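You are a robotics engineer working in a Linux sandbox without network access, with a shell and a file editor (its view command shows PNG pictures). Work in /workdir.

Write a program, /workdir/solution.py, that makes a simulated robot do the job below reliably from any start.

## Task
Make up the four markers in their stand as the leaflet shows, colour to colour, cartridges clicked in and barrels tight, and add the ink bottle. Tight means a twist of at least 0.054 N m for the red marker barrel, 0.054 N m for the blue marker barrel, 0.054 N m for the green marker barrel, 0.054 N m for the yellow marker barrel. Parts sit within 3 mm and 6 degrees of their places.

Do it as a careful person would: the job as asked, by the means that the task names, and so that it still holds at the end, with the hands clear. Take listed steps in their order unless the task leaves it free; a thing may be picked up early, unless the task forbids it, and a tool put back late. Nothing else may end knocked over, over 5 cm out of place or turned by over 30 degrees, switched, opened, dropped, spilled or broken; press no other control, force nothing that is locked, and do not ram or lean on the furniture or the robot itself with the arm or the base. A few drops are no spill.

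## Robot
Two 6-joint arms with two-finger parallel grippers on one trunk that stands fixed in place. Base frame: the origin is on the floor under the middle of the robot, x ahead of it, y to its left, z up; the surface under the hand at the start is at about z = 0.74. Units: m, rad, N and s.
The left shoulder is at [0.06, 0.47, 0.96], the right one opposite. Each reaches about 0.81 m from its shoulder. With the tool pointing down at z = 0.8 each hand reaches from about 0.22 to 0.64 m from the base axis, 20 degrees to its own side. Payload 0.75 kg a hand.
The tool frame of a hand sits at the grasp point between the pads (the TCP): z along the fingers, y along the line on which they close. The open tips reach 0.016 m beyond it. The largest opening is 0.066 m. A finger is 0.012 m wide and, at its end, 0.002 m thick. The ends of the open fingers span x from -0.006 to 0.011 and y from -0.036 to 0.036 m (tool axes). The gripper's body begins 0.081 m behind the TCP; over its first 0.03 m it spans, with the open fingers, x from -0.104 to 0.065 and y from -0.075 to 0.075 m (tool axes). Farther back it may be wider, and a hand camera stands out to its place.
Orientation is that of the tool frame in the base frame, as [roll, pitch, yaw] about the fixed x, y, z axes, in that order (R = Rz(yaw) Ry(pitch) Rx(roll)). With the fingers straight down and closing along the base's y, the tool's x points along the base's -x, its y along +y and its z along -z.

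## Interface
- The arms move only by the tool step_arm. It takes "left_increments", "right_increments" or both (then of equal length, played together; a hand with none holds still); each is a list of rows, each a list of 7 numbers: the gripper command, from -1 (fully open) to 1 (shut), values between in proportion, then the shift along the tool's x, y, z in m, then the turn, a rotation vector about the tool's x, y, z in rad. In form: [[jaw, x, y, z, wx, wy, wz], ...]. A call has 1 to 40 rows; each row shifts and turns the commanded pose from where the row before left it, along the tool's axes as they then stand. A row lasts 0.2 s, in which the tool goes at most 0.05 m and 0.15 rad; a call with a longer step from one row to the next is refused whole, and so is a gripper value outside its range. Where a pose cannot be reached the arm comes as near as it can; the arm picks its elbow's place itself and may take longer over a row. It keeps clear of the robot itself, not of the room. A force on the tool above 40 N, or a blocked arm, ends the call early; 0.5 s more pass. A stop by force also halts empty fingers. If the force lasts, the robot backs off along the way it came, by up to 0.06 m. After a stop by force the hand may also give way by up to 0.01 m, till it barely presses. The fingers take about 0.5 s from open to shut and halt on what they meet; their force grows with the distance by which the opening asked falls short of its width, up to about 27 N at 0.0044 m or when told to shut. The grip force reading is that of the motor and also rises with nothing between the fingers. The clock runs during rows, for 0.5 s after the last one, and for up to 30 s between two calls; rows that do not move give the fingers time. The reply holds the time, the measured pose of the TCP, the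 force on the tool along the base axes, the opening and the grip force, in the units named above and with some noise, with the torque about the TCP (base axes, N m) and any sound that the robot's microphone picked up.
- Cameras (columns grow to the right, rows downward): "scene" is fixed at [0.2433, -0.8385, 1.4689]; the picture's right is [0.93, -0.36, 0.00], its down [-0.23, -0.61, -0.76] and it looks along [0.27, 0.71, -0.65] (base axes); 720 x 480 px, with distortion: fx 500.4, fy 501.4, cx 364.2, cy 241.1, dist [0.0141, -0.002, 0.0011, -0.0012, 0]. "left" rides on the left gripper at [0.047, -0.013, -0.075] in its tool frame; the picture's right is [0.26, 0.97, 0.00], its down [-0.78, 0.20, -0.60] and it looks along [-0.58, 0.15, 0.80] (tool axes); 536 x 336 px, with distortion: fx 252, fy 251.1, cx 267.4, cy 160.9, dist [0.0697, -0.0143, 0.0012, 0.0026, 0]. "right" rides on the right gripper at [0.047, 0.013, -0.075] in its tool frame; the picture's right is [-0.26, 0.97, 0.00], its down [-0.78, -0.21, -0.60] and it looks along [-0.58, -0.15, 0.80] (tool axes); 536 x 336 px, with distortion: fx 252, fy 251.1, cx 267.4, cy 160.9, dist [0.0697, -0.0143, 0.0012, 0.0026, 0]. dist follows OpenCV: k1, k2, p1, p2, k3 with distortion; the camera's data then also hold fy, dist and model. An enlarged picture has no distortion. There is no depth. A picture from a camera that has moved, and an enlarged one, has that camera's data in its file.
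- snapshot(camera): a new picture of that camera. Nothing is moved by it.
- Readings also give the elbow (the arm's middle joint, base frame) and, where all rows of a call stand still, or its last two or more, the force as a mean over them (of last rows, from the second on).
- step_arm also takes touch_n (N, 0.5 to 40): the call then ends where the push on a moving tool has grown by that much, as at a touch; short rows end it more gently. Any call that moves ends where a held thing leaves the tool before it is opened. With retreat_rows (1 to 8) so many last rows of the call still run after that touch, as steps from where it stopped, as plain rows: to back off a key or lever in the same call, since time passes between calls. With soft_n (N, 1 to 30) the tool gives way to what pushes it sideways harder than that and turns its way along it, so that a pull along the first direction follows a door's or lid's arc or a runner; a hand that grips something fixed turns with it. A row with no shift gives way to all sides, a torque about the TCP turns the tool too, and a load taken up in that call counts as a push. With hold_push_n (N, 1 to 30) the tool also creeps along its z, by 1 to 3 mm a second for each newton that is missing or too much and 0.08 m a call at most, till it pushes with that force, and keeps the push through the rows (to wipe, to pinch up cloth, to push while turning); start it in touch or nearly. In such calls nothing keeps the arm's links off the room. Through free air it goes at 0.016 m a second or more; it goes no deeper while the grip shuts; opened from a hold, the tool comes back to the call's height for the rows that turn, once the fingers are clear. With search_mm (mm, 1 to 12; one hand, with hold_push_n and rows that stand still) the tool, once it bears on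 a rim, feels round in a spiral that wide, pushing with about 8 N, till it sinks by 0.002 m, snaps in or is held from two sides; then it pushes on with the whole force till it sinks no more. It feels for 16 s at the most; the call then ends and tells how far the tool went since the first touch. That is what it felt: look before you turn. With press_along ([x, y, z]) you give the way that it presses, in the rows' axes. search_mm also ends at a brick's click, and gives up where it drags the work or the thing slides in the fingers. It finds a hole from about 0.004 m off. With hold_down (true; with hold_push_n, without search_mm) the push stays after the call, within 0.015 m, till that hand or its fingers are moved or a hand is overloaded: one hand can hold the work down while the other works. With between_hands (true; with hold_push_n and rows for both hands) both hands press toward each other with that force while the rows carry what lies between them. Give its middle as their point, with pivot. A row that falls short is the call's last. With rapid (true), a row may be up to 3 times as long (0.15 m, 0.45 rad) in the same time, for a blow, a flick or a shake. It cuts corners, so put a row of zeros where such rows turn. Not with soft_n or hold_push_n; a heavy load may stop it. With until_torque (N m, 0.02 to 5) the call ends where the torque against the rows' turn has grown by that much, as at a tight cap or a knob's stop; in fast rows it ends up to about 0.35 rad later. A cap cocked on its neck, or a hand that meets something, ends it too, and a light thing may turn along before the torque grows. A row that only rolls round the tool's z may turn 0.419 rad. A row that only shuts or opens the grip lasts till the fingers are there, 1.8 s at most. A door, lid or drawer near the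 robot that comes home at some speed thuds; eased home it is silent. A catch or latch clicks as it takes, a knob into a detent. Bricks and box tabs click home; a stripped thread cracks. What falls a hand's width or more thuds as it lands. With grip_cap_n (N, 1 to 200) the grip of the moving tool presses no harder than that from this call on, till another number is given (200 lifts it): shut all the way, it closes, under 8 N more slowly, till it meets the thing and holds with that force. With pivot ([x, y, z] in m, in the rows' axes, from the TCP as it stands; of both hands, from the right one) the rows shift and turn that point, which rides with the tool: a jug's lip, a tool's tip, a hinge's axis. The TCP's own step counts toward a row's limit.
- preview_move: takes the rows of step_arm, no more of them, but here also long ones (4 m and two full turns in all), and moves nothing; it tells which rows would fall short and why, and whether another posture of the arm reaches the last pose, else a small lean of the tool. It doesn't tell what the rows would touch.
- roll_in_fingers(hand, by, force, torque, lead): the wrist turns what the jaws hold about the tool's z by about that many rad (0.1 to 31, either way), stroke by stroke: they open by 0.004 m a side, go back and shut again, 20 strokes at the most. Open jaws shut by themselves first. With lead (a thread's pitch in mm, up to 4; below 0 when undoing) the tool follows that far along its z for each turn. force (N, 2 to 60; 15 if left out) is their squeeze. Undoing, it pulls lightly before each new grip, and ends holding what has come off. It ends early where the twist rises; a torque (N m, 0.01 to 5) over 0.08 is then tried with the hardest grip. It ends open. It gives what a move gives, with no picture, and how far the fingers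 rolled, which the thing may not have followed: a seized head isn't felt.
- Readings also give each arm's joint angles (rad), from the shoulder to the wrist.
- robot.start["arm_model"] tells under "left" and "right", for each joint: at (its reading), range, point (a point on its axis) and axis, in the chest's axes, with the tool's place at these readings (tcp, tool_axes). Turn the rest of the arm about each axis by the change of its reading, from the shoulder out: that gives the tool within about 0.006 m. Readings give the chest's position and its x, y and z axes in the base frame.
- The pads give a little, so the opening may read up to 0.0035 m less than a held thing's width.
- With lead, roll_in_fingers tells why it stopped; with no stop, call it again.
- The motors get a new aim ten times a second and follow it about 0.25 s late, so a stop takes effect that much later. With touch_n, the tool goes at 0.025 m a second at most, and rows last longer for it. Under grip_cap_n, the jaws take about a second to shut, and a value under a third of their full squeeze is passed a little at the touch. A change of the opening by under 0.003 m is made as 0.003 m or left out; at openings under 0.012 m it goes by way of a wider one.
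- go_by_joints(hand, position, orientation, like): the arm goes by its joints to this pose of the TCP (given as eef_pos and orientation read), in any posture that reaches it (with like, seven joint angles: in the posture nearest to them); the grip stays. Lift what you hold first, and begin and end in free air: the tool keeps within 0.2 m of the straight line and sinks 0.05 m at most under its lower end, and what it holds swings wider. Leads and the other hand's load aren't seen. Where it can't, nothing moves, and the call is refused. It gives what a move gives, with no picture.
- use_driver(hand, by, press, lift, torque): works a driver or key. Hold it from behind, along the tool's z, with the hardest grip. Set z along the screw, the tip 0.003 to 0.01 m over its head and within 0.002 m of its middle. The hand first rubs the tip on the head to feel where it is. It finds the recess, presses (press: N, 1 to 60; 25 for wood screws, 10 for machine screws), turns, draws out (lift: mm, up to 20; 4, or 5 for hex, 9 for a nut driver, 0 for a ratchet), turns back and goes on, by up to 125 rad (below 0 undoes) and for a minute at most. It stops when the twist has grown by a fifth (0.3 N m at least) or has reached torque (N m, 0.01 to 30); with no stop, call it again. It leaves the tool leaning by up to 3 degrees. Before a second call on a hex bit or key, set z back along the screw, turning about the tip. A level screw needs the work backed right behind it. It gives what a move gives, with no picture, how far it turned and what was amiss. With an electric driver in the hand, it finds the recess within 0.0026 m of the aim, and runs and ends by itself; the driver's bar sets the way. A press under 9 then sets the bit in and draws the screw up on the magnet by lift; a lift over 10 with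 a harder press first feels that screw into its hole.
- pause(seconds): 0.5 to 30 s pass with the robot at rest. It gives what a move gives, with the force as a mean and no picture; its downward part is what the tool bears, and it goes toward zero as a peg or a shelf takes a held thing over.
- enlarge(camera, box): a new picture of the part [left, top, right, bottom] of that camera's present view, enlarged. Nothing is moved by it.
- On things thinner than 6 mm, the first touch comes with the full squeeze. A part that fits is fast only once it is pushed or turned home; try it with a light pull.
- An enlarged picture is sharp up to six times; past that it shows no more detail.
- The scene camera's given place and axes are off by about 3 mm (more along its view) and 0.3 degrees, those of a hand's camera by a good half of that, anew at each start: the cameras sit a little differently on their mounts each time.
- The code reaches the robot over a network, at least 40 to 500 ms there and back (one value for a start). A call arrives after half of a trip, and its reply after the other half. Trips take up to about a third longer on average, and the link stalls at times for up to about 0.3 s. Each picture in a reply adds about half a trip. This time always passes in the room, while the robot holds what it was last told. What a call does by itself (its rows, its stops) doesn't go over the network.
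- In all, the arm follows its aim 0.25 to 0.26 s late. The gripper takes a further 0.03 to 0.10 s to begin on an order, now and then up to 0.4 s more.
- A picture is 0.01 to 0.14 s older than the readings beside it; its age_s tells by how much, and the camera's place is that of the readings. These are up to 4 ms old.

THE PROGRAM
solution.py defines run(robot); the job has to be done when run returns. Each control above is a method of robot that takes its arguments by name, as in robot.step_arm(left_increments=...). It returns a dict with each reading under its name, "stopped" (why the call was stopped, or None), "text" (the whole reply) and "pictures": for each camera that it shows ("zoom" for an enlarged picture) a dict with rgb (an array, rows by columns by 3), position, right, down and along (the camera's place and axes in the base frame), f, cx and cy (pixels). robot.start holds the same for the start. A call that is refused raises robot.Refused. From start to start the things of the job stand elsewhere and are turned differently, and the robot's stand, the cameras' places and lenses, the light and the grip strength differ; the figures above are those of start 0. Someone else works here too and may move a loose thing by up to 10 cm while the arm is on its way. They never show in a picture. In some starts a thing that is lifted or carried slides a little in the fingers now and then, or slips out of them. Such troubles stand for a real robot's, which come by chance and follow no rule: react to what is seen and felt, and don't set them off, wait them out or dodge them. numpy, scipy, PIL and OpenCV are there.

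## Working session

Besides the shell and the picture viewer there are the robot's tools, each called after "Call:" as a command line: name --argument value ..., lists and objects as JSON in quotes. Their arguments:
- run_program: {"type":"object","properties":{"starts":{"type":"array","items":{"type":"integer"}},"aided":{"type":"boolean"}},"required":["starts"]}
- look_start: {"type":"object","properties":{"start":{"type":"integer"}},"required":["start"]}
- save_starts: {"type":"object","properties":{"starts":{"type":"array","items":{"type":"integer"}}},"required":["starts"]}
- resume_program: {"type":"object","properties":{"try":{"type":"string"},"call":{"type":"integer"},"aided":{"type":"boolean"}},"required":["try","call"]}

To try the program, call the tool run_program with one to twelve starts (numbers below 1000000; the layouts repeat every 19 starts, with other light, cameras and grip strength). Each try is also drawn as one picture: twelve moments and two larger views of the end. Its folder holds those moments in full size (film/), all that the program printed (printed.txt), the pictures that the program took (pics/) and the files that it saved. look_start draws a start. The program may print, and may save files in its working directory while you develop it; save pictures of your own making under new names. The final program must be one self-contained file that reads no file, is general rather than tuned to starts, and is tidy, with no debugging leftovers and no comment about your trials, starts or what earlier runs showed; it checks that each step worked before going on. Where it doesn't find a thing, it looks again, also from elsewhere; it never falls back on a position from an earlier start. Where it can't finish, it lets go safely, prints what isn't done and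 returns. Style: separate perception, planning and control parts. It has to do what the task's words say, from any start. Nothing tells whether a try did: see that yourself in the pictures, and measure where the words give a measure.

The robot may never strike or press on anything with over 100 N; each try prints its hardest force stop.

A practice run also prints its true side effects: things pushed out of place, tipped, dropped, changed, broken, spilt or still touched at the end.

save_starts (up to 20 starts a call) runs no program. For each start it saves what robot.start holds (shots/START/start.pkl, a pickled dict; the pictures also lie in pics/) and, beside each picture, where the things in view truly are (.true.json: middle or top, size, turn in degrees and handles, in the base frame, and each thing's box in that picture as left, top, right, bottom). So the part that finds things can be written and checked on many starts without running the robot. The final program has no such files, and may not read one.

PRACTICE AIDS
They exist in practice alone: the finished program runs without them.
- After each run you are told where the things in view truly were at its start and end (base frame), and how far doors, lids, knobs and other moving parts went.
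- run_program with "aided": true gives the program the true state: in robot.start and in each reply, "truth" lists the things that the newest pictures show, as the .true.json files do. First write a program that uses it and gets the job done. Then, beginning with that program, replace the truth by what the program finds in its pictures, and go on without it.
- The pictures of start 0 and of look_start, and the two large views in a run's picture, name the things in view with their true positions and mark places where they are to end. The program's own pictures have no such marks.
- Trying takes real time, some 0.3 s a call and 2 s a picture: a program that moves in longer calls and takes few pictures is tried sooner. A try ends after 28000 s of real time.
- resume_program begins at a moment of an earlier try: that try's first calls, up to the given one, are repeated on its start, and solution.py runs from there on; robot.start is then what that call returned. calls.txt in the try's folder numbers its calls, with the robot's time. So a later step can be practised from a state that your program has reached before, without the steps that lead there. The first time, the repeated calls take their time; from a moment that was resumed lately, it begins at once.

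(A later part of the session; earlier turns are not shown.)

```bash
cd /workdir && cat src/h_hand.py
```

```text
# ======================================================================
# Control: an arm at work in the scene, looking, taking and putting
# ======================================================================

GENTLE_GRIP, FULL_GRIP = 5, 200
SUNK = {NIB: 0.031, CARTRIDGE: 0.010, BARREL: 0.0, BOTTLE: 0.013}   # the height up to which a seated part is hidden
# Per kind of part: how far over its seat it meets the rim of its close fit, and below what height it is safely in.
MOUTH = {NIB: (0.012, 0.005), CARTRIDGE: (0.0089, 0.0048), BARREL: (0.0089, 0.016), BOTTLE: (0.012, 0.005)}
PROBES = np.vstack([np.zeros(3), 0.0013 * ring(3), 0.0017 * ring(3, math.pi / 3)])   # where to try for a hole
SCREWING_PAD = np.array([0.0012, 0.0, 0.013])   # nearly on the wrist's axis, yet well within the pads
WRIST_SWEEP = 2.7
TIGHT = 0.16   # N m at the wrist's motor: the twist asked for, the joint's friction and a margin


class Hand:
    """An arm with its camera in the scene. `held` is the part in its fingers, `grasp` that part's pose in the tool."""

    def __init__(self, arm, scene):
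        self.arm, self.kin, self.scene = arm, arm.kin, scene
        self.side = float(np.sign(arm.kin.shoulder[1]))
        self.held = self.grasp = self.partner = None
        self.fumbles = 0   # setbacks with the present grasp

    # ---- getting about

    def points(self):
        points = hand_points(self.arm.opening)
        return points if self.held is None else np.vstack([points, apply(self.grasp, self.held.shape.hull())])

    def go(self, goal):
        """Go through free air to a tool pose or to joint angles."""
        q = self.kin.inverse(goal) if goal.ndim == 2 else goal
        others = arm_points(self.partner.kin, self.partner.arm.joints, self.partner.points())
        stations = None if q is None else route(self.kin, self.scene, self.arm.joints, q, self.points(), others)
        if stations is None:
            raise Trouble(f"no free way for the {self.arm.name} arm")
        self.arm.swing(*stations)

    def rest_joints(self):
        return self.kin.inverse(pose(pointing(0.0), [0.3, self.side * 0.55, 1.0]))

    def parked(self):
        return effort(self.rest_joints(), self.arm.joints) < 0.25

    def park(self):
        if not self.parked():
            self.go(self.rest_joints())

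    def withdraw(self, distance):
        self.arm.glide(backed(self.arm.tool, distance), 0.01)

    def retreat(self):
        """Get into free air from wherever the hand is: empty fingers back off, a held part is lifted."""
        arm = self.arm
        self.still_holds()
        arm.relax()
        if not self.held and arm.jaw == 1 and arm.opening > 0.004:
            self.let_go()
        for distance in (0.06, 0.04, 0.02):
            goal = raised(arm.tool, distance) if self.held else backed(arm.tool, distance)
            if self.kin.inverse(goal) is not None:
                arm.glide(goal, 0.008)
                return

    # ---- looking

    def best_lookout(self, poses, points):
        """Of some tool poses, the free one that shows the most of some points; earlier ones win a tie."""
        hand, scores = self.points(), []
        for rank, T in enumerate(poses):
            free = self.kin.inverse(T, 0.03) is not None and self.scene.clearance(apply(T, hand)) > 0.012
            scores.append(in_sight(self.arm.blank_view(T), points) - 0.01 * rank if free else -math.inf)
        if max(scores) < 0:
            raise Trouble("no free place to look from")
        return poses[int(np.argmax(scores))]

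    def look_at(self, target, distance=0.28, unlike=()):
        """A picture of a place from the handiest viewpoint whose camera isn't near any of those in `unlike`."""
        if not self.held and self.arm.jaw > -1:
            self.arm.grip(FULL_OPENING)
        options = viewpoints(self.kin, self.arm.mount, self.scene, target, [distance, 1.3 * distance], self.points())
        if not options:
            return None
        here = self.arm.joints

        def cost(q):
            eye = (self.kin.forward(q) @ self.arm.mount)[:3, 3]
            likeness_of_views = sum(max(0.0, 1 - norm(eye - view.frame[:3, 3]) / 0.15) for view in unlike)
            return effort(q, here) + 8 * norm(eye - target) + 3 * likeness_of_views + 3 * angle_between(eye - target, EZ)

        self.go(min(options, key=cost))
        view = self.arm.look()
        return hiding(view, [(self.held.shape, view.tool @ self.grasp)]) if self.held else view

    def sightings(self, count=7):
        """See the stand from very different postures; the same pictures show the camera's seat and its white."""
        arm, views = self.arm, []
        options = viewpoints(self.kin, arm.mount, self.scene, self.scene.stand[:3, 3], (0.23, 0.3, 0.38), self.points())
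        for q in varied_tour(options, arm.joints, count) if options else []:
            self.go(q)
            views.append(arm.look())
        if views:
            arm.mount, arm.white = camera_mount(views, arm.given_mount), np.median([view.white for view in views], 0)
        for view in views:
            arm.corrected(view).white = arm.white
            dbg("calib", view, None, None)
        return views, [Sighting(self.kin, view, fit) for view in views for fit in [find_stand(view)] if fit]

    def stand_in(self, view, slack=0.004):
        """The stand's exact pose in a picture, where it has to be about where it was; the scene learns of it."""
        scene = self.scene
        things = [(part.shape, part.T) for part in scene.things() if part.in_stand]
        things += [(self.held.shape, view.tool @ self.grasp)] if self.held else []
        reach = slack * view.focal[0] / norm(view.frame[:3, 3] - scene.stand[:3, 3])
        fit = fit_outline([hiding(view, things)], lambda eye: stand_outline(eye, scene.filled()), scene.stand,
                          [slack, slack, 0.002, 0.008, 0.008, 5 * slack], (2 * reach + 4, reach + 3, 4, 3, 2))
        dbg("stand", view, fit, scene.stand)
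        if fit.support < 0.55 or fit.count < 15:
            raise Trouble("the stand isn't where it was")
        scene.put_stand(fit.T)
        return fit.T

    def view_stand(self, tool):
        """See the stand from a little above and behind a tool pose, with the hand turned as it is there."""
        ahead = unit((tool @ self.arm.mount)[:3, 2] * [1, 1, 0])
        poses = [pose(p=EZ * up - ahead * back) @ tool for up in (0.03, 0.05, 0.015) for back in (0.0, 0.04, 0.08, 0.12)]
        marks = [[x, y, 0] for x in np.linspace(-0.12, 0.12, 7) for y in (-0.035, 0.0, 0.035)]
        self.go(self.best_lookout(poses, apply(self.scene.stand, marks)))
        self.stand_in(self.arm.look(), 0.006)

    def still_holds(self):
        """Whether a part is between the fingers; one that has slipped out is to be looked for under them."""
        if self.held and self.arm.opening < 0.004:
            self.held.last_seen, self.held = apply(self.arm.tool, PAD), None
        return self.held is not None

    def check_held(self):
        """See how the held part sits in the fingers."""
        part, arm = self.held, self.arm
        if not self.still_holds():
            raise Trouble(f"the {part.name} isn't in the fingers")
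        view = arm.look(apply(arm.tool @ self.grasp, part.shape.hull(0.01)), 4.0)
        fit = find_held(view, part.shape, part.colour, self.grasp)
        dbg("held", view, fit, view.tool @ self.grasp, part)
        if fit.support < 0.5:
            raise Trouble(f"the {part.name} isn't held as it should be")
        self.grasp = inv(view.tool) @ fit.T

    def inspect(self, part, tool):
        """Look closely at a loose part and its neighbours, with the hand turned as it will take it."""
        arm, scene = self.arm, self.scene
        around = apply(part.T, part.shape.hull(0.008))
        offsets = [(x, 0.0, -back) for back in (0.06, 0.09, 0.13) for x in (0.02, 0.0, 0.04)]
        self.go(self.best_lookout([tool @ shift(*offset) for offset in offsets], around))
        view = arm.look(apply(part.T, part.shape.hull(0.03)), 3.0)
        fits = [refit_part(view, part.shape, part.colour, part.T, (0.005, 0.003, 0.08), 0.005)]
        if fits[0].support < 0.75:
            fits += find_parts(view, part.shape, part.colour, scene.floors_near, lambda point: norm(point - part.middle) < 0.1)
        fit = max(fits, key=lambda fit: fit.support)
        dbg("inspect", view, fit, part.T, part)
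        if fit.support < 0.6 or norm(apply(fit.T, EZ * part.shape.length / 2) - part.middle) > 0.016:
            part.lose()
            raise Trouble(f"the {part.name} isn't where it was")
        scene.rest(part, fit.T, close=True)
        for other in scene.things():
            if other is not part and not other.in_stand and norm(other.middle - part.middle) < 0.08:
                fit = fit_part([view], other.shape, other.colour, other.T, (0.004, 0.001, 0.02), 0.005)
                if fit.support > 0.6 and fit.count > 20:
                    scene.rest(other, fit.T)
        scene.add_collars(find_collars(view, scene.on_board))

    # ---- taking and letting go

    def take(self, part, pick):
        """Close in along the fingers, pinch the part and lift it."""
        arm, tool = self.arm, pick.tool
        arm.grip(pick.opening)
        self.go(backed(tool, 0.04))
        arm.glide(backed(tool, 0.02), 0.01)
        arm.settle(backed(tool, 0.02), PAD)
        sheathed = part.shape is CARTRIDGE and part.upright
        if sheathed:   # come to it from below, so that no joint has to reverse while it is drawn out of its collar
            arm.glide(raised(tool, -0.005), 0.006)
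            arm.glide(tool, 0.006)
            arm.settle(tool, PAD, 0.001, 0.004, 0.04, free=False)
        else:
            arm.glide(raised(tool, 0.004), 0.006)
            arm.lower(tool, PAD)
        gap = arm.gap_to(tool, PAD)[:3]
        dbg("take", arm, tool)
        if norm(gap) > (0.006 if sheathed else 0.004):
            raise Trouble(f"the fingers didn't get to the {part.name}")
        arm.grip(0.0, 2, grip_cap_n=GENTLE_GRIP if pick.leave is not None else FULL_GRIP)
        dbg("shut", arm, tool)
        self.held, self.grasp, self.fumbles = part, inv(arm.tool) @ part.T, 0
        if part.upright and part.shape in (CARTRIDGE, BARREL) and self.scene.on_board(part.middle):
            self.scene.add_collars([pose(p=part.T[:3, 3])])   # its collar or peg stays behind
        part.lose()
        up = raised(arm.tool, GRIPS[part.shape][3])
        arm.glide(up, 0.006)
        dbg("lifted", arm, up)

    def receive(self):
        """Take over the part that the other hand holds."""
        giver, arm, part = self.partner, self.arm, self.partner.held
        for _ in range(3):   # the part may shift in the fingers on the way
            given = giver.grasp
            way = best_handover(giver.kin, self.kin, self.scene, part, given)
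            if way is None:
                raise Trouble(f"the {part.name} can't be handed over as it is held")
            giver.go(way[1])
            giver.check_held()
            change = untwist(inv(given) @ giver.grasp)
            if norm(change[:3]) < 0.003 and norm(change[3:]) < 0.14:
                break
        T, grasp = giver.arm.tool @ giver.grasp, way[2]
        arm.grip(2 * part.shape.radius + MEETING_SLACK)
        self.go(backed(T @ inv(grasp), 0.08))
        for back in (0.04, 0.022):
            arm.glide(backed(T @ inv(grasp), back), 0.01)
            view = arm.look(apply(T, part.shape.hull(0.008)), 4.0)
            view.hidden = np.maximum(view.hidden, finger_mask(view, giver.arm.tool, giver.arm.opening))
            fit = refit_part(view, part.shape, part.colour, T, (0.002, 0.002, 0.015), 0.004, (-1, 1))
            dbg("meet", view, fit, T, part)
            if fit.support > 0.5:
                T = fit.T
        tool = T @ inv(grasp)
        arm.settle(backed(tool, 0.02), PAD, vertical=0.0015)
        arm.glide(tool, 0.006)
        if norm(arm.settle(tool, PAD, 0.001, 0.001, 0.04, free=False)) < 0.004:
            arm.grip(0.0, 2, grip_cap_n=FULL_GRIP)
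        dbg("received", arm, tool)
        if not 0.004 < arm.opening < 2 * part.shape.radius + 0.004:
            raise Trouble(f"the {arm.name} hand didn't get hold of the {part.name}")
        self.held, self.grasp, self.fumbles = part, inv(arm.tool) @ T, 0
        giver.let_go()
        giver.withdraw(0.07)
        self.check_held()

    def put_down(self, T):
        """Leave the held part on the table or a board."""
        part, arm, tool = self.held, self.arm, raised(T, 0.0007) @ inv(self.grasp)
        self.go(raised(tool, 0.03))
        arm.glide(raised(tool, 0.005), 0.006)
        arm.lower(tool, PAD, 0.002)
        left = arm.tool @ self.grasp
        self.let_go()
        self.scene.rest(part, left)
        self.withdraw(0.03)

    def let_go(self, slack=0.01):
        self.arm.grip(self.arm.opening + slack, 3)
        self.held = None

    # ---- sliding the stand

    def shove(self, stroke):
        arm, (start, touch, end) = self.arm, stroke.tools(stroke.R)
        arm.grip(0.0, grip_cap_n=GENTLE_GRIP)
        self.go(raised(start, 0.05))
        over = raised(start, STAND_TOP + 0.008 - stroke.start[2])
        arm.glide(over, 0.008)
        arm.settle(over, FINGERTIP, 0.0015, turn=0.04)
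        arm.glide(start, 0.005)
        dbg("down", arm, start)
        arm.drag(end, FINGERTIP, 4.0 if stroke.in_hole else 0.0)
        self.scene.put_stand(stroke.stand)
        free = pose(p=start[:3, 3] - touch[:3, 3]) @ arm.tool
        arm.glide(free, 0.008)
        arm.glide(raised(free, 0.06), 0.01)

    # ---- putting a part into the stand

    def approach_seat(self):
        """Bring the held part to over its seat. Returns its pose when seated, in the stand's frame."""
        part, scene = self.held, self.scene
        seating = best_seating(self.kin, scene, part, self.grasp)
        if seating is None:
            raise Trouble(f"the {part.name} can't be put in as it is held")
        place, height = inv(scene.stand) @ seating[1] @ self.grasp, entry_height(part.shape) + HOVER
        self.view_stand(raised(seating[1], height))
        self.go(raised(scene.stand @ place, height + 0.008) @ inv(self.grasp))
        self.check_held()
        return place

    def align(self, place):
        """See the stand from just over the entry. Returns the tool's pose with the held part seated."""
        self.arm.glide(raised(self.scene.stand @ place, entry_height(self.held.shape) + HOVER) @ inv(self.grasp), 0.005)
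        return self.stand_in(self.arm.look(), 0.003) @ place @ inv(self.grasp)

    def probe(self, seated, foot):
        """Let the held part down toward a pose and press it lightly. Returns how far above that it stays."""
        arm, shape = self.arm, self.held.shape
        mouth, before = MOUTH[shape][0], math.inf
        for height in (entry_height(shape) + HOVER, entry_height(shape) - 0.008, mouth + HOVER):
            if mouth + HOVER <= height < -arm.gap_to(seated, foot)[2] + 0.005:
                if -arm.gap_to(seated, foot)[2] > height + 0.005:
                    arm.glide(raised(seated, height), 0.005)
                arm.settle(raised(seated, height), foot, 0.0005, 0.004, 0.025, 4, free=height > entry_height(shape))
                dbg("align", arm, raised(seated, height), foot)
                if arm.strained():
                    return -arm.gap_to(seated, foot)[2]
        height = arm.lower(raised(seated, -0.003), foot, mouth + 0.006) - 0.003
        while height < before - 0.0015:
            arm.push(-EZ * 5, foot, 2)
            before, height = height, -arm.gap_to(seated, foot)[2]
            dbg("press", arm, seated, foot)
        arm.relax()
        return height

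    def insert(self):
        """Put the held part into its seat, feeling for the way in, and let go of it."""
        part, arm = self.held, self.arm
        seated, (mouth, safely_in) = self.align(self.approach_seat()), MOUTH[part.shape]
        foot = apply(self.grasp, EZ * (NIB_POINT if part.shape is NIB else 0.0))
        arm.link.heard = ""
        for aside in PROBES:
            height = self.probe(pose(p=aside) @ seated, foot)
            if height < safely_in or height > mouth + 0.008 or not self.still_holds():
                break
            for up in (0.014, 0.008):
                arm.glide(raised(seated, height + up), 0.004)
        if height > safely_in or not self.held:
            raise Trouble(f"the {part.name} didn't go in")
        part.clicked = "snap" in arm.link.heard
        self.let_go()
        self.scene.put_in(part)
        self.withdraw(0.05)

    def check_seat(self, part):
        """See that a part is in its seat, and how far above its lowest place. If it isn't, the scene learns so."""
        scene, arm, shape = self.scene, self.arm, part.shape
        self.view_stand(raised(arm.tool, -0.02))
        seat = scene.seat(part)
        view = arm.look(apply(seat, shape.hull(0.03)), 3.0)
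        eye = view.frame[:3, 3]
        view = hiding(view, [(other.shape, other.T) for other in scene.things() if other.colour != part.colour
                             and other.in_stand and norm(other.T[:2, 3] - eye[:2]) < norm(seat[:2, 3] - eye[:2])])
        fits = [fit_part([view], shape, part.colour, raised(turned(seat, roll), up), (0.001, 0.003, 0.06), 0.004,
                         (SUNK[shape] - up, 1.0))
                for up in (0.0, 0.005, 0.011) for roll in np.radians([0, 30] if shape is NIB else [0])]
        fit = max(fits, key=lambda fit: fit.support - 0.1 * fit.rms)
        dbg("seat", view, fit, seat, part)
        offset = apply(inv(seat) @ fit.T, EZ * shape.length / 2) - EZ * shape.length / 2
        if fit.support < 0.45:
            part.lose()
            raise Trouble(f"the {part.name} doesn't show in its seat")
        if offset[2] > (0.0075 if shape is BARREL else 0.0035) or norm(offset[:2]) > 0.005:
            part.T, part.in_stand = fit.T, False
            raise Trouble(f"the {part.name} isn't down in its seat")
        return offset[2]

    # ---- fastening a part that is in its seat

    def come_down_on(self, part, height, pad, wrist=None):
        """Bring the open fingers round the top of a seated part, along its axis. Returns the tool's pose there."""
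        arm, scene, here = self.arm, self.scene, self.arm.joints
        options = picks(self.kin, scene, part, 0, height)
        if not options:
            raise Trouble(f"the {part.name} is out of reach")
        pick = max(options, key=lambda pick: pick.merit - effort(self.kin.inverse(pick.tool), here))
        spin = 0.0 if wrist is None else wrist - self.kin.sense * self.kin.inverse(pick.tool)[5]
        place = inv(scene.stand) @ turned(pick.tool @ pose(p=PAD), spin) @ pose(p=-pad)
        arm.grip(pick.width + 0.012)
        self.view_stand(raised(scene.stand @ place, 0.02))
        tool = scene.stand @ place
        self.go(backed(tool, 0.04))
        arm.glide(backed(tool, 0.022), 0.008)
        arm.settle(backed(tool, 0.022), pad)
        arm.glide(tool, 0.006)
        arm.settle(tool, pad, free=False)
        dbg("above", arm, tool)
        return tool

    def close_on(self, part):
        self.arm.grip(0.0, 2, grip_cap_n=FULL_GRIP)
        if abs(self.arm.opening - 2 * part.shape.radius + 0.0012) > 0.003:
            raise Trouble(f"the fingers didn't close on the {part.name}")

    def click_in(self, part):
        """Press a cartridge into its nib, harder and harder, until it is heard to snap."""
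        arm = self.arm
        tool = self.come_down_on(part, 0.054, PAD)
        self.close_on(part)
        arm.link.heard = ""
        for force in (6, 10, 14, 18, 22, 26):
            arm.push(-EZ * force, PAD, 3, 2)
            dbg(f"push {force}", arm, tool)
            if "snap" in arm.link.heard or arm.tool[2, 3] < tool[2, 3] - 0.012:
                break
        part.clicked = "snap" in arm.link.heard
        arm.relax()
        self.let_go()
        self.withdraw(0.05)
        if not part.clicked:
            raise Trouble(f"the {part.name} didn't click")

    def tightened(self):
        """Twist on in small steps; whether what the fingers hold then stands up to the full twist."""
        for _ in range(10):
            self.arm.roll(0.012, 0.1, 3)
            dbg("twist", round(self.arm.twist_felt(), 3))
            if self.arm.twist_felt() > TIGHT:
                return True
        return False

    def screw_on(self, part):
        """Turn a barrel stroke by stroke until it is tight."""
        arm, sense, total, tight = self.arm, self.kin.sense, 0.0, False
        tool = self.come_down_on(part, 0.068, SCREWING_PAD, -WRIST_SWEEP)
        for _ in range(8):
            self.close_on(part)
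            arm.push(-EZ * 2.0, SCREWING_PAD)
            start = arm.joints[5]
            while not tight and sense * arm.joints[5] < WRIST_SWEEP - 0.2:
                ran = arm.roll(WRIST_SWEEP - sense * arm.joints[5], 0.1, until_torque=0.12)
                dbg("rolled", arm, tool);dbg("twist", round(arm.twist_felt(), 3))
                tight = (not ran or arm.twist_felt() > 0.1) and self.tightened()
                if arm.opening < 0.012:
                    raise Trouble(f"the {part.name} slipped from the fingers")
            total += abs(arm.joints[5] - start)
            arm.relax()
            self.let_go()
            if tight:
                break
            arm.roll(-WRIST_SWEEP - sense * arm.joints[5], 0.14)
            arm.settle(tool, SCREWING_PAD, 0.001, turn=0.05, free=False)
        dbg("screwed", total, tight)
        self.withdraw(0.05)
        if not tight:
            raise Trouble(f"the {part.name} didn't get tight")
```

Call:
resume_program --try "038_start9" --call 61 --aided true

```text
start 9: the program ran to its end; ended at 983 s after 609 calls; force stops 0; side effects: none; picture: runs/039_start9/film.png
truly, at the start (base frame, m): marker stand middle [0.456, -0.075, 0.76], turned -28.0 degrees; red nib unit middle [0.315, 0.264, 0.756], turned 87.0 degrees; blue nib unit middle [0.439, 0.213, 0.756], turned -24.0 degrees; green nib unit middle [0.436, 0.277, 0.756], turned 37.0 degrees; yellow nib unit middle [0.319, 0.223, 0.756], turned -176.0 degrees; red ink cartridge middle [0.511, 0.228, 0.779], turned -88.0 degrees; red marker barrel middle [0.44, -0.437, 0.789], turned -83.0 degrees; blue ink cartridge middle [0.507, 0.344, 0.779], turned -88.0 degrees; blue marker barrel middle [0.428, -0.348, 0.789],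 turned -83.0 degrees; green ink cartridge middle [0.514, 0.17, 0.779], turned -88.0 degrees; green marker barrel middle [0.344, -0.359, 0.789], turned -83.0 degrees; yellow ink cartridge middle [0.509, 0.286, 0.779], turned -88.0 degrees; yellow marker barrel middle [0.355, -0.448, 0.789], turned -83.0 degrees; parts board middle [0.455, 0.257, 0.753], turned -88.0 degrees; parts board middle [0.452, -0.415, 0.752], turned -83.0 degrees
truly, at the end (base frame, m): marker stand middle [0.428, -0.067, 0.76], turned -32.0 degrees; red nib unit middle [0.34, -0.011, 0.775], turned -32.0 degrees; blue nib unit middle [0.384, -0.04, 0.775], turned -33.0 degrees; green nib unit middle [0.428, -0.067, 0.775], turned -32.0 degrees; yellow nib unit middle [0.472, -0.095, 0.775], turned 147.0 degrees; ink bottle middle [0.564, -0.411, 0.779], turned -175.0 degrees; red ink cartridge middle [0.34, -0.011, 0.823], turned -119.0 degrees; red marker barrel middle [0.44, -0.437, 0.789], turned -83.0 degrees; blue ink cartridge middle [0.384, -0.04, 0.823], turned -90.0 degrees; blue marker barrel middle [0.428, -0.348, 0.789], turned -83.0 degrees; green ink cartridge middle [0.428, -0.067, 0.823], turned -51.0 degrees; green marker barrel middle [0.344, -0.359, 0.789], turned -83.0 degrees; yellow ink cartridge middle [0.472, -0.095, 0.823], turned -37.0 degrees; yellow marker barrel middle [0.355, -0.448, 0.789], turned -83.0 degrees; marker set leaflet middle [0.802, -0.053, 0.873], turned -90.0 degrees; parts board middle [0.452, -0.415, 0.752], turned -83.0 degrees
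left: ['red marker barrel', 'blue marker barrel', 'green marker barrel', 'yellow marker barrel', 'ink bottle'] 35
```

```bash
cd /workdir && cat src/f_plan.py | head -300
```

```text
# ======================================================================
# Planning: the scene, and what the hand would touch in it
# ======================================================================


BODY_FRONT, BODY_TOP = 0.19, 0.855   # the robot's own trunk, with the margin that the arms keep from it
SEAT_HEIGHT = {NIB: -0.030, CARTRIDGE: 0.012, BARREL: 0.012, BOTTLE: -0.012}   # of each part's foot, over the stand's top


def frustum(z0, x0, y0, z1, x1, y1, spacing):
    """Points all over a block with a rectangle at each end; lengths in mm, the result in m."""
    counts = [int(size / spacing) + 2 for size in (np.ptp([*x0, *x1]), np.ptp([*y0, *y1]), abs(z1 - z0))]
    u, v, w = (grid.ravel() for grid in np.meshgrid(*(np.linspace(0, 1, count) for count in counts)))
    ends = [np.column_stack([x[0] + u * (x[1] - x[0]), y[0] + v * (y[1] - y[0]), np.full(len(u), z)])
            for x, y, z in ((x0, y0, z0), (x1, y1, z1))]
    return (ends[0] + w[:, None] * (ends[1] - ends[0]))[(u * (1 - u) * v * (1 - v) * w * (1 - w)) == 0] / 1000


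def block(x, y, z, spacing=11):
    return frustum(z[0], x, y, z[1], x, y, spacing)


def finger_points(fineness):
    return np.vstack([frustum(17.4, (-1.7, 8), (0, 2), 0, (-8, 11.6), (0, 9.5), 5 / fineness),
                      frustum(0, (-8, 11.6), (0, 9.5), -25, (-19, 18), (2, 21), 8 / fineness),
                      frustum(-25, (-24, 24), (3, 24), -68, (-30, 32), (6, 31), 11 / fineness)])


FINGER, FINE_FINGER = finger_points(1), finger_points(3)
HAND_BODY = np.vstack([block((-38, 35), (-81, 81), (-65, -100)), block((35, 69), (-32, 32), (-62, -92)),
                       block((-113, -60), (-28, 28), (-86, -137)), block((-60, 15), (-30, 30), (-100, -130), 15),
                       block((-40, 40), (-40, 40), (-130, -240), 20)])


def hand_points(opening, finger=FINGER):
    finger = finger + EY * opening / 2
    return np.vstack([finger, finger * [1, -1, 1], HAND_BODY])


def box_distance(points, half):
    beyond = np.abs(points) - half
    return np.linalg.norm(np.maximum(beyond, 0), axis=-1) + np.minimum(beyond.max(-1), 0)


class Part:
    """A part and its pose, which is None while the part is in a hand or its whereabouts are unknown."""

    def __init__(self, shape, colour=None, T=None):
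        self.shape, self.colour, self.T = shape, colour, T
        self.name = f"{colour} {shape.kind}" if colour else shape.kind
        self.in_stand = self.clicked = self.done = False
        self.last_seen, self.setbacks = None, 0

    def lose(self):
        self.last_seen, self.T, self.in_stand, self.done = self.middle, None, False, False

    @property
    def middle(self):
        return apply(self.T, EZ * self.shape.length / 2)

    @property
    def upright(self):
        return self.T[2, 2] > 0.8

    def distance(self, points):
        local = apply(inv(self.T), points)
        low, high, radius = self.shape.cylinders.T
        out = np.hypot(local[:, 0], local[:, 1])[:, None] - radius
        beyond = np.maximum(low - local[:, 2:], local[:, 2:] - high)
        return float(np.min(np.hypot(np.maximum(out, 0), np.maximum(beyond, 0)) + np.minimum(np.maximum(out, beyond), 0)))


class Scene:
    """What is known of the things on the table."""

    def __init__(self):
        self.stand = None
        self.parts = {(shape, colour): Part(shape, colour) for shape in (NIB, CARTRIDGE, BARREL) for colour in COLOURS}
        self.parts[BOTTLE, None] = Part(BOTTLE)
        self.collars, self.boards = [], {}
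        self.front, self.back = 0.3, 0.62
        self.unseen = 0.84   # the height up to which things that haven't been found yet may stand
        self.level = 0.0   # how much higher than their nominal heights the floors appeared at the last close look

    def things(self):
        return [part for part in [*self.parts.values(), *self.collars] if part.T is not None]

    def floors_near(self, point):
        """The heights that a part seen at about a point may rest on."""
        return sorted(set(self.floor(point + 0.015 * ring(4))))

    def in_work_area(self, point):
        return self.front - 0.1 < point[0] < self.back - 0.02 and abs(point[1]) < 0.9

    def on_board(self, point):
        return self.floor(point) == BOARD_TOP

    def add_collars(self, poses):
        for T in poses:
            if all(norm(T[:3, 3] - old.T[:3, 3]) > 0.018 for old in self.collars):
                self.collars.append(Part(COLLAR, None, T))

    def rest(self, part, T, close=False):
        """Take a loose part to be at a pose, set down flat if it nearly is. A close look tells the floor's level."""
        part.T, part.in_stand = T, False
        axis = EZ if part.upright else unit(T[:3, 2] * [1, 1, 0])
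        under = part.shape.length / 2 if part.upright else part.shape.radius
        afloat = part.middle[2] - under - self.floor(part.middle)
        if angle_between(axis, T[:3, 2]) < 0.09 and abs(afloat) < 0.006:
            if close:
                self.level = float(np.clip(afloat, -0.003, 0.003))
            middle = part.middle + EZ * (self.level - afloat)
            part.T = pose(turn_between(T[:3, 2], axis) @ T[:3, :3], middle - axis * part.shape.length / 2)

    def put_stand(self, T):
        """Take the stand, with all that is in it, to be at a new pose."""
        T = stand_pose(place_of(T))
        for part in self.things():
            if part.in_stand:
                part.T = T @ inv(self.stand) @ part.T
        self.stand = T

    def put_board(self, side, T):
        """Take a board, with all that is on it, to be at a new pose."""
        T = stand_pose(place_of(T)) @ shift(z=BOARD_TOP - STAND_TOP)
        if side in self.boards:
            move, back = T @ inv(self.boards[side]), inv(self.boards[side])
            for part in [*self.parts.values(), *self.collars]:
                where = part.last_seen if part.T is None else part.middle
                if where is not None and np.all(np.abs(apply(back, where)[:2]) < BOARD_HALF):
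                    part.T, part.last_seen = None if part.T is None else move @ part.T, apply(move, where)
        self.boards[side] = T

    def seat(self, part):
        """A part's pose once it is in place."""
        x = RECESS_X if part.shape is BOTTLE else SOCKET_X[part.colour]
        return self.stand @ shift(x, 0.0, SEAT_HEIGHT[part.shape])

    def put_in(self, part):
        part.T, part.in_stand = self.seat(part), True

    def filled(self):
        return [part.colour or "bottle" for part in self.things() if part.in_stand]

    def floor(self, points):
        """Height of the table, or of the board or the stand on it, under points."""
        points = np.asarray(points, float)
        height = np.full(points.shape[:-1], TABLE_Z)
        tops = [(board, BOARD_HALF, BOARD_TOP) for board in self.boards.values()] + [(self.stand, STAND_HALF, STAND_TOP)]
        for T, half, top in tops:
            height[np.all(np.abs(apply(inv(T), points)[..., :2]) < half, axis=-1)] = top
        return height

    def clearance(self, points, ignore=(), enough=0.03):
        """Least distance of points from the scene, up to `enough`; `ignore` may hold parts, "stand" and "floor"."""
        least = min(enough, np.min(self.back + 0.25 * (points[:, 2] - TABLE_Z) - points[:, 0]))
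        points = points[points[:, 2] < 0.885 + enough]
        if not len(points):
            return least
        least = min(least, np.min(np.maximum(points[:, 0] - BODY_FRONT, points[:, 2] - BODY_TOP)),
                    points[:, 2].min() - self.unseen)
        if "floor" not in ignore:
            least = min(least, np.min(points[:, 2] - self.floor(points)) - self.level)
        if "stand" not in ignore:
            local = apply(inv(self.stand), points) + EZ * STAND_HEIGHT / 2
            least = min(least, box_distance(local, (*STAND_HALF, STAND_HEIGHT / 2)).min())
        for part in self.things():
            if part not in ignore:
                near = np.abs(points - part.middle).max(1) < part.shape.length / 2 + part.shape.radius + max(least, 0)
                if near.any():
                    least = min(least, part.distance(points[near]) + (0.0 if part.upright else 0.002))
        return least


def grasp_pose(lean, height, pad=PAD):
    """A part's pose in the tool frame when pinched at a height; at a positive lean its foot is on the camera's side."""
    up = np.array([-math.sin(lean), 0.0, -math.cos(lean)])
    return pose(np.column_stack([EY, np.cross(up, EY), up]), pad - up * height)


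def arm_points(kin, q, points):
    """Points over an arm's forearm and its hand."""
    elbow, wrist = kin.chain(q)[:2]
    forearm = np.linspace(elbow, wrist, 12)[:, None] + 0.035 * np.vstack([np.eye(3), -np.eye(3)])
    return np.vstack([forearm.reshape(-1, 3), apply(kin.forward(q), points)])


def route(kin, scene, start, goal, points, others, margin=0.012):
    """Joint stations that take the hand through free air, clear of the `others` points too, or None."""
    others = cKDTree(others)

    def gap(q):
        cloud = arm_points(kin, q, points)
        return min(scene.clearance(cloud), others.query(cloud, distance_upper_bound=0.06)[0].min() - 0.02)

    def free(a, b):
        count = int(np.max(np.abs(b - a) * [30, 30, 25, 8, 12, 8])) + 2
        needed = np.minimum(margin, np.minimum(gap(a) + 0.004 * np.arange(count), gap(b) + 0.004 * np.arange(count)[::-1]))
        return all(gap(a + (b - a) * k / (count - 1)) > needed[k] - 0.003 for k in range(count))

    def lifted(q, height):
        over = kin.inverse(raised(kin.forward(q), height))
        return over if over is not None else q - np.array([0, height / 0.5, 0, 0, 0, 0])

    if free(start, goal):
        return [goal]
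    for height in (0.04, 0.08, 0.13, 0.2):
        first, last = lifted(start, height), lifted(goal, height)
        if free(start, first) and free(last, goal):
            for tuck in (0.0, 0.25, 0.5):
                middle = (first + last) / 2 - np.array([0, tuck, -0.5 * tuck, 0, 0, 0])
                if free(first, middle) and free(middle, last):
                    return [first, middle, last, goal]
    return None


def merit(kin, scene, poses, points, ignore=()):
    """How good a run of tool poses is for the arm's joints and for clearance (up to 2), or None if it won't do."""
    leeway, gap = 0.25, 0.008
    joints = [kin.inverse(T, 0.04) for T in poses]
    if any(q is None for q in joints) or np.ptp(joints, axis=0).max() > 0.9:
        return None
    for T, q in zip(poses, joints):
        leeway, gap = min(leeway, kin.leeway(q)), scene.clearance(apply(T, points), ignore, gap)
        if gap < 0.0012:
            return None
    return math.sqrt(leeway / 0.25) + math.sqrt(gap / 0.008)


class Pick:
    """A way to pinch a part: the arm, the tool's pose, the part's width there and the opening to come in with."""

    def __init__(self, merit, kin, tool, width, opening):
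        self.merit, self.kin, self.tool, self.width, self.opening = merit, kin, tool, width, opening
        self.leave = None   # where the part is to be put down again, if it is only being moved


def best_pick(options):
    return max(options, key=lambda pick: pick.merit, default=None)


def best_of(ways):
    return max(ways, key=lambda way: way[0], default=None)


def try_pick(kin, scene, part, tool, width, cost=0.0):
    """The pick near a tool pose with the widest opening that there is room for, if there is any."""
    if tool[2, 2] > -0.5 or kin.inverse(tool, 0.04) is None:
        return None
    for slack in (0.016, 0.011, 0.007):
        opening = min(width + slack, FULL_OPENING)
        tips = apply(tool, [[x, side * opening / 2, TIP_Z] for side in (-1, 1) for x in TIP_X])
        lift = max(0.0, np.max(scene.floor(tips) + scene.level + 0.0025 - tips[:, 2]))
        if not part.upright and tips[:, 2].reshape(2, 2).min(1).mean() + lift > apply(tool, PAD)[2] - 0.0018:
            continue
        T = raised(tool, lift)
        poses = [T, backed(T, 0.02), backed(T, 0.05), raised(T, GRIPS[part.shape][3])]
        value = merit(kin, scene, poses, hand_points(opening), [part])
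        if value is not None:
            return Pick(value + 40 * slack - cost, kin, T, width, opening)
    return None


def picks(kin, scene, part, lean, height, cost=0.0, skew=0.0):
    """The ways to pinch a part across its axis at a height, the fingers leaning to it by an angle.

    With a skew they come askew to a lying part, which then swivels as they shut.
    """
    low, high, radii = part.shape.cylinders.T
    width = 2 * radii[(high > height - 0.0065) & (part.upright | (low < height + 0.0065))].max()
    if not part.upright:
        level = math.atan2(-part.T[2, 0], part.T[2, 1])
        turns = [(level + flip + tilt, 3 * abs(tilt)) for flip in (0.0, math.pi) for tilt in (0.0, -0.15, 0.15)]
    elif part.shape is NIB:
        turns = [(turn, 0.0) for turn in np.arange(6) * math.pi / 3 + math.pi / 6]
    else:
        turns = [(turn, 0.0) for turn in np.arange(24) * math.pi / 12]
    pinch = apply(part.T, EZ * height)
    T = pose(rot(EZ * skew), pinch) @ pose(p=-pinch) @ part.T
    width = (width + 0.014 * abs(math.sin(skew))) / math.cos(skew)
    options = (try_pick(kin, scene, part, turned(T, turn) @ inv(grasp_pose(math.radians(lean), height)), width,
                        cost + extra) for turn, extra in turns)
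    return [pick for pick in options if pick]


def lengthwise_picks(kin, scene, part, cost):
    """The ways to pinch a short lying part by its two ends."""
    if part.upright or part.shape.length > FULL_OPENING - 0.01:
        return []
    options = []
    for sign, tilt in itertools.product((1, -1), (0.0, -0.3, 0.3)):
        y = sign * part.T[:3, 2]
        z = rot(y * tilt) @ unit(y * y[2] - EZ)
        tool = pose(np.column_stack([np.cross(y, z), y, z]), part.middle) @ pose(p=-PAD)
        options.append(try_pick(kin, scene, part, tool, part.shape.length, cost + abs(tilt)))
    return [pick for pick in options if pick]
```

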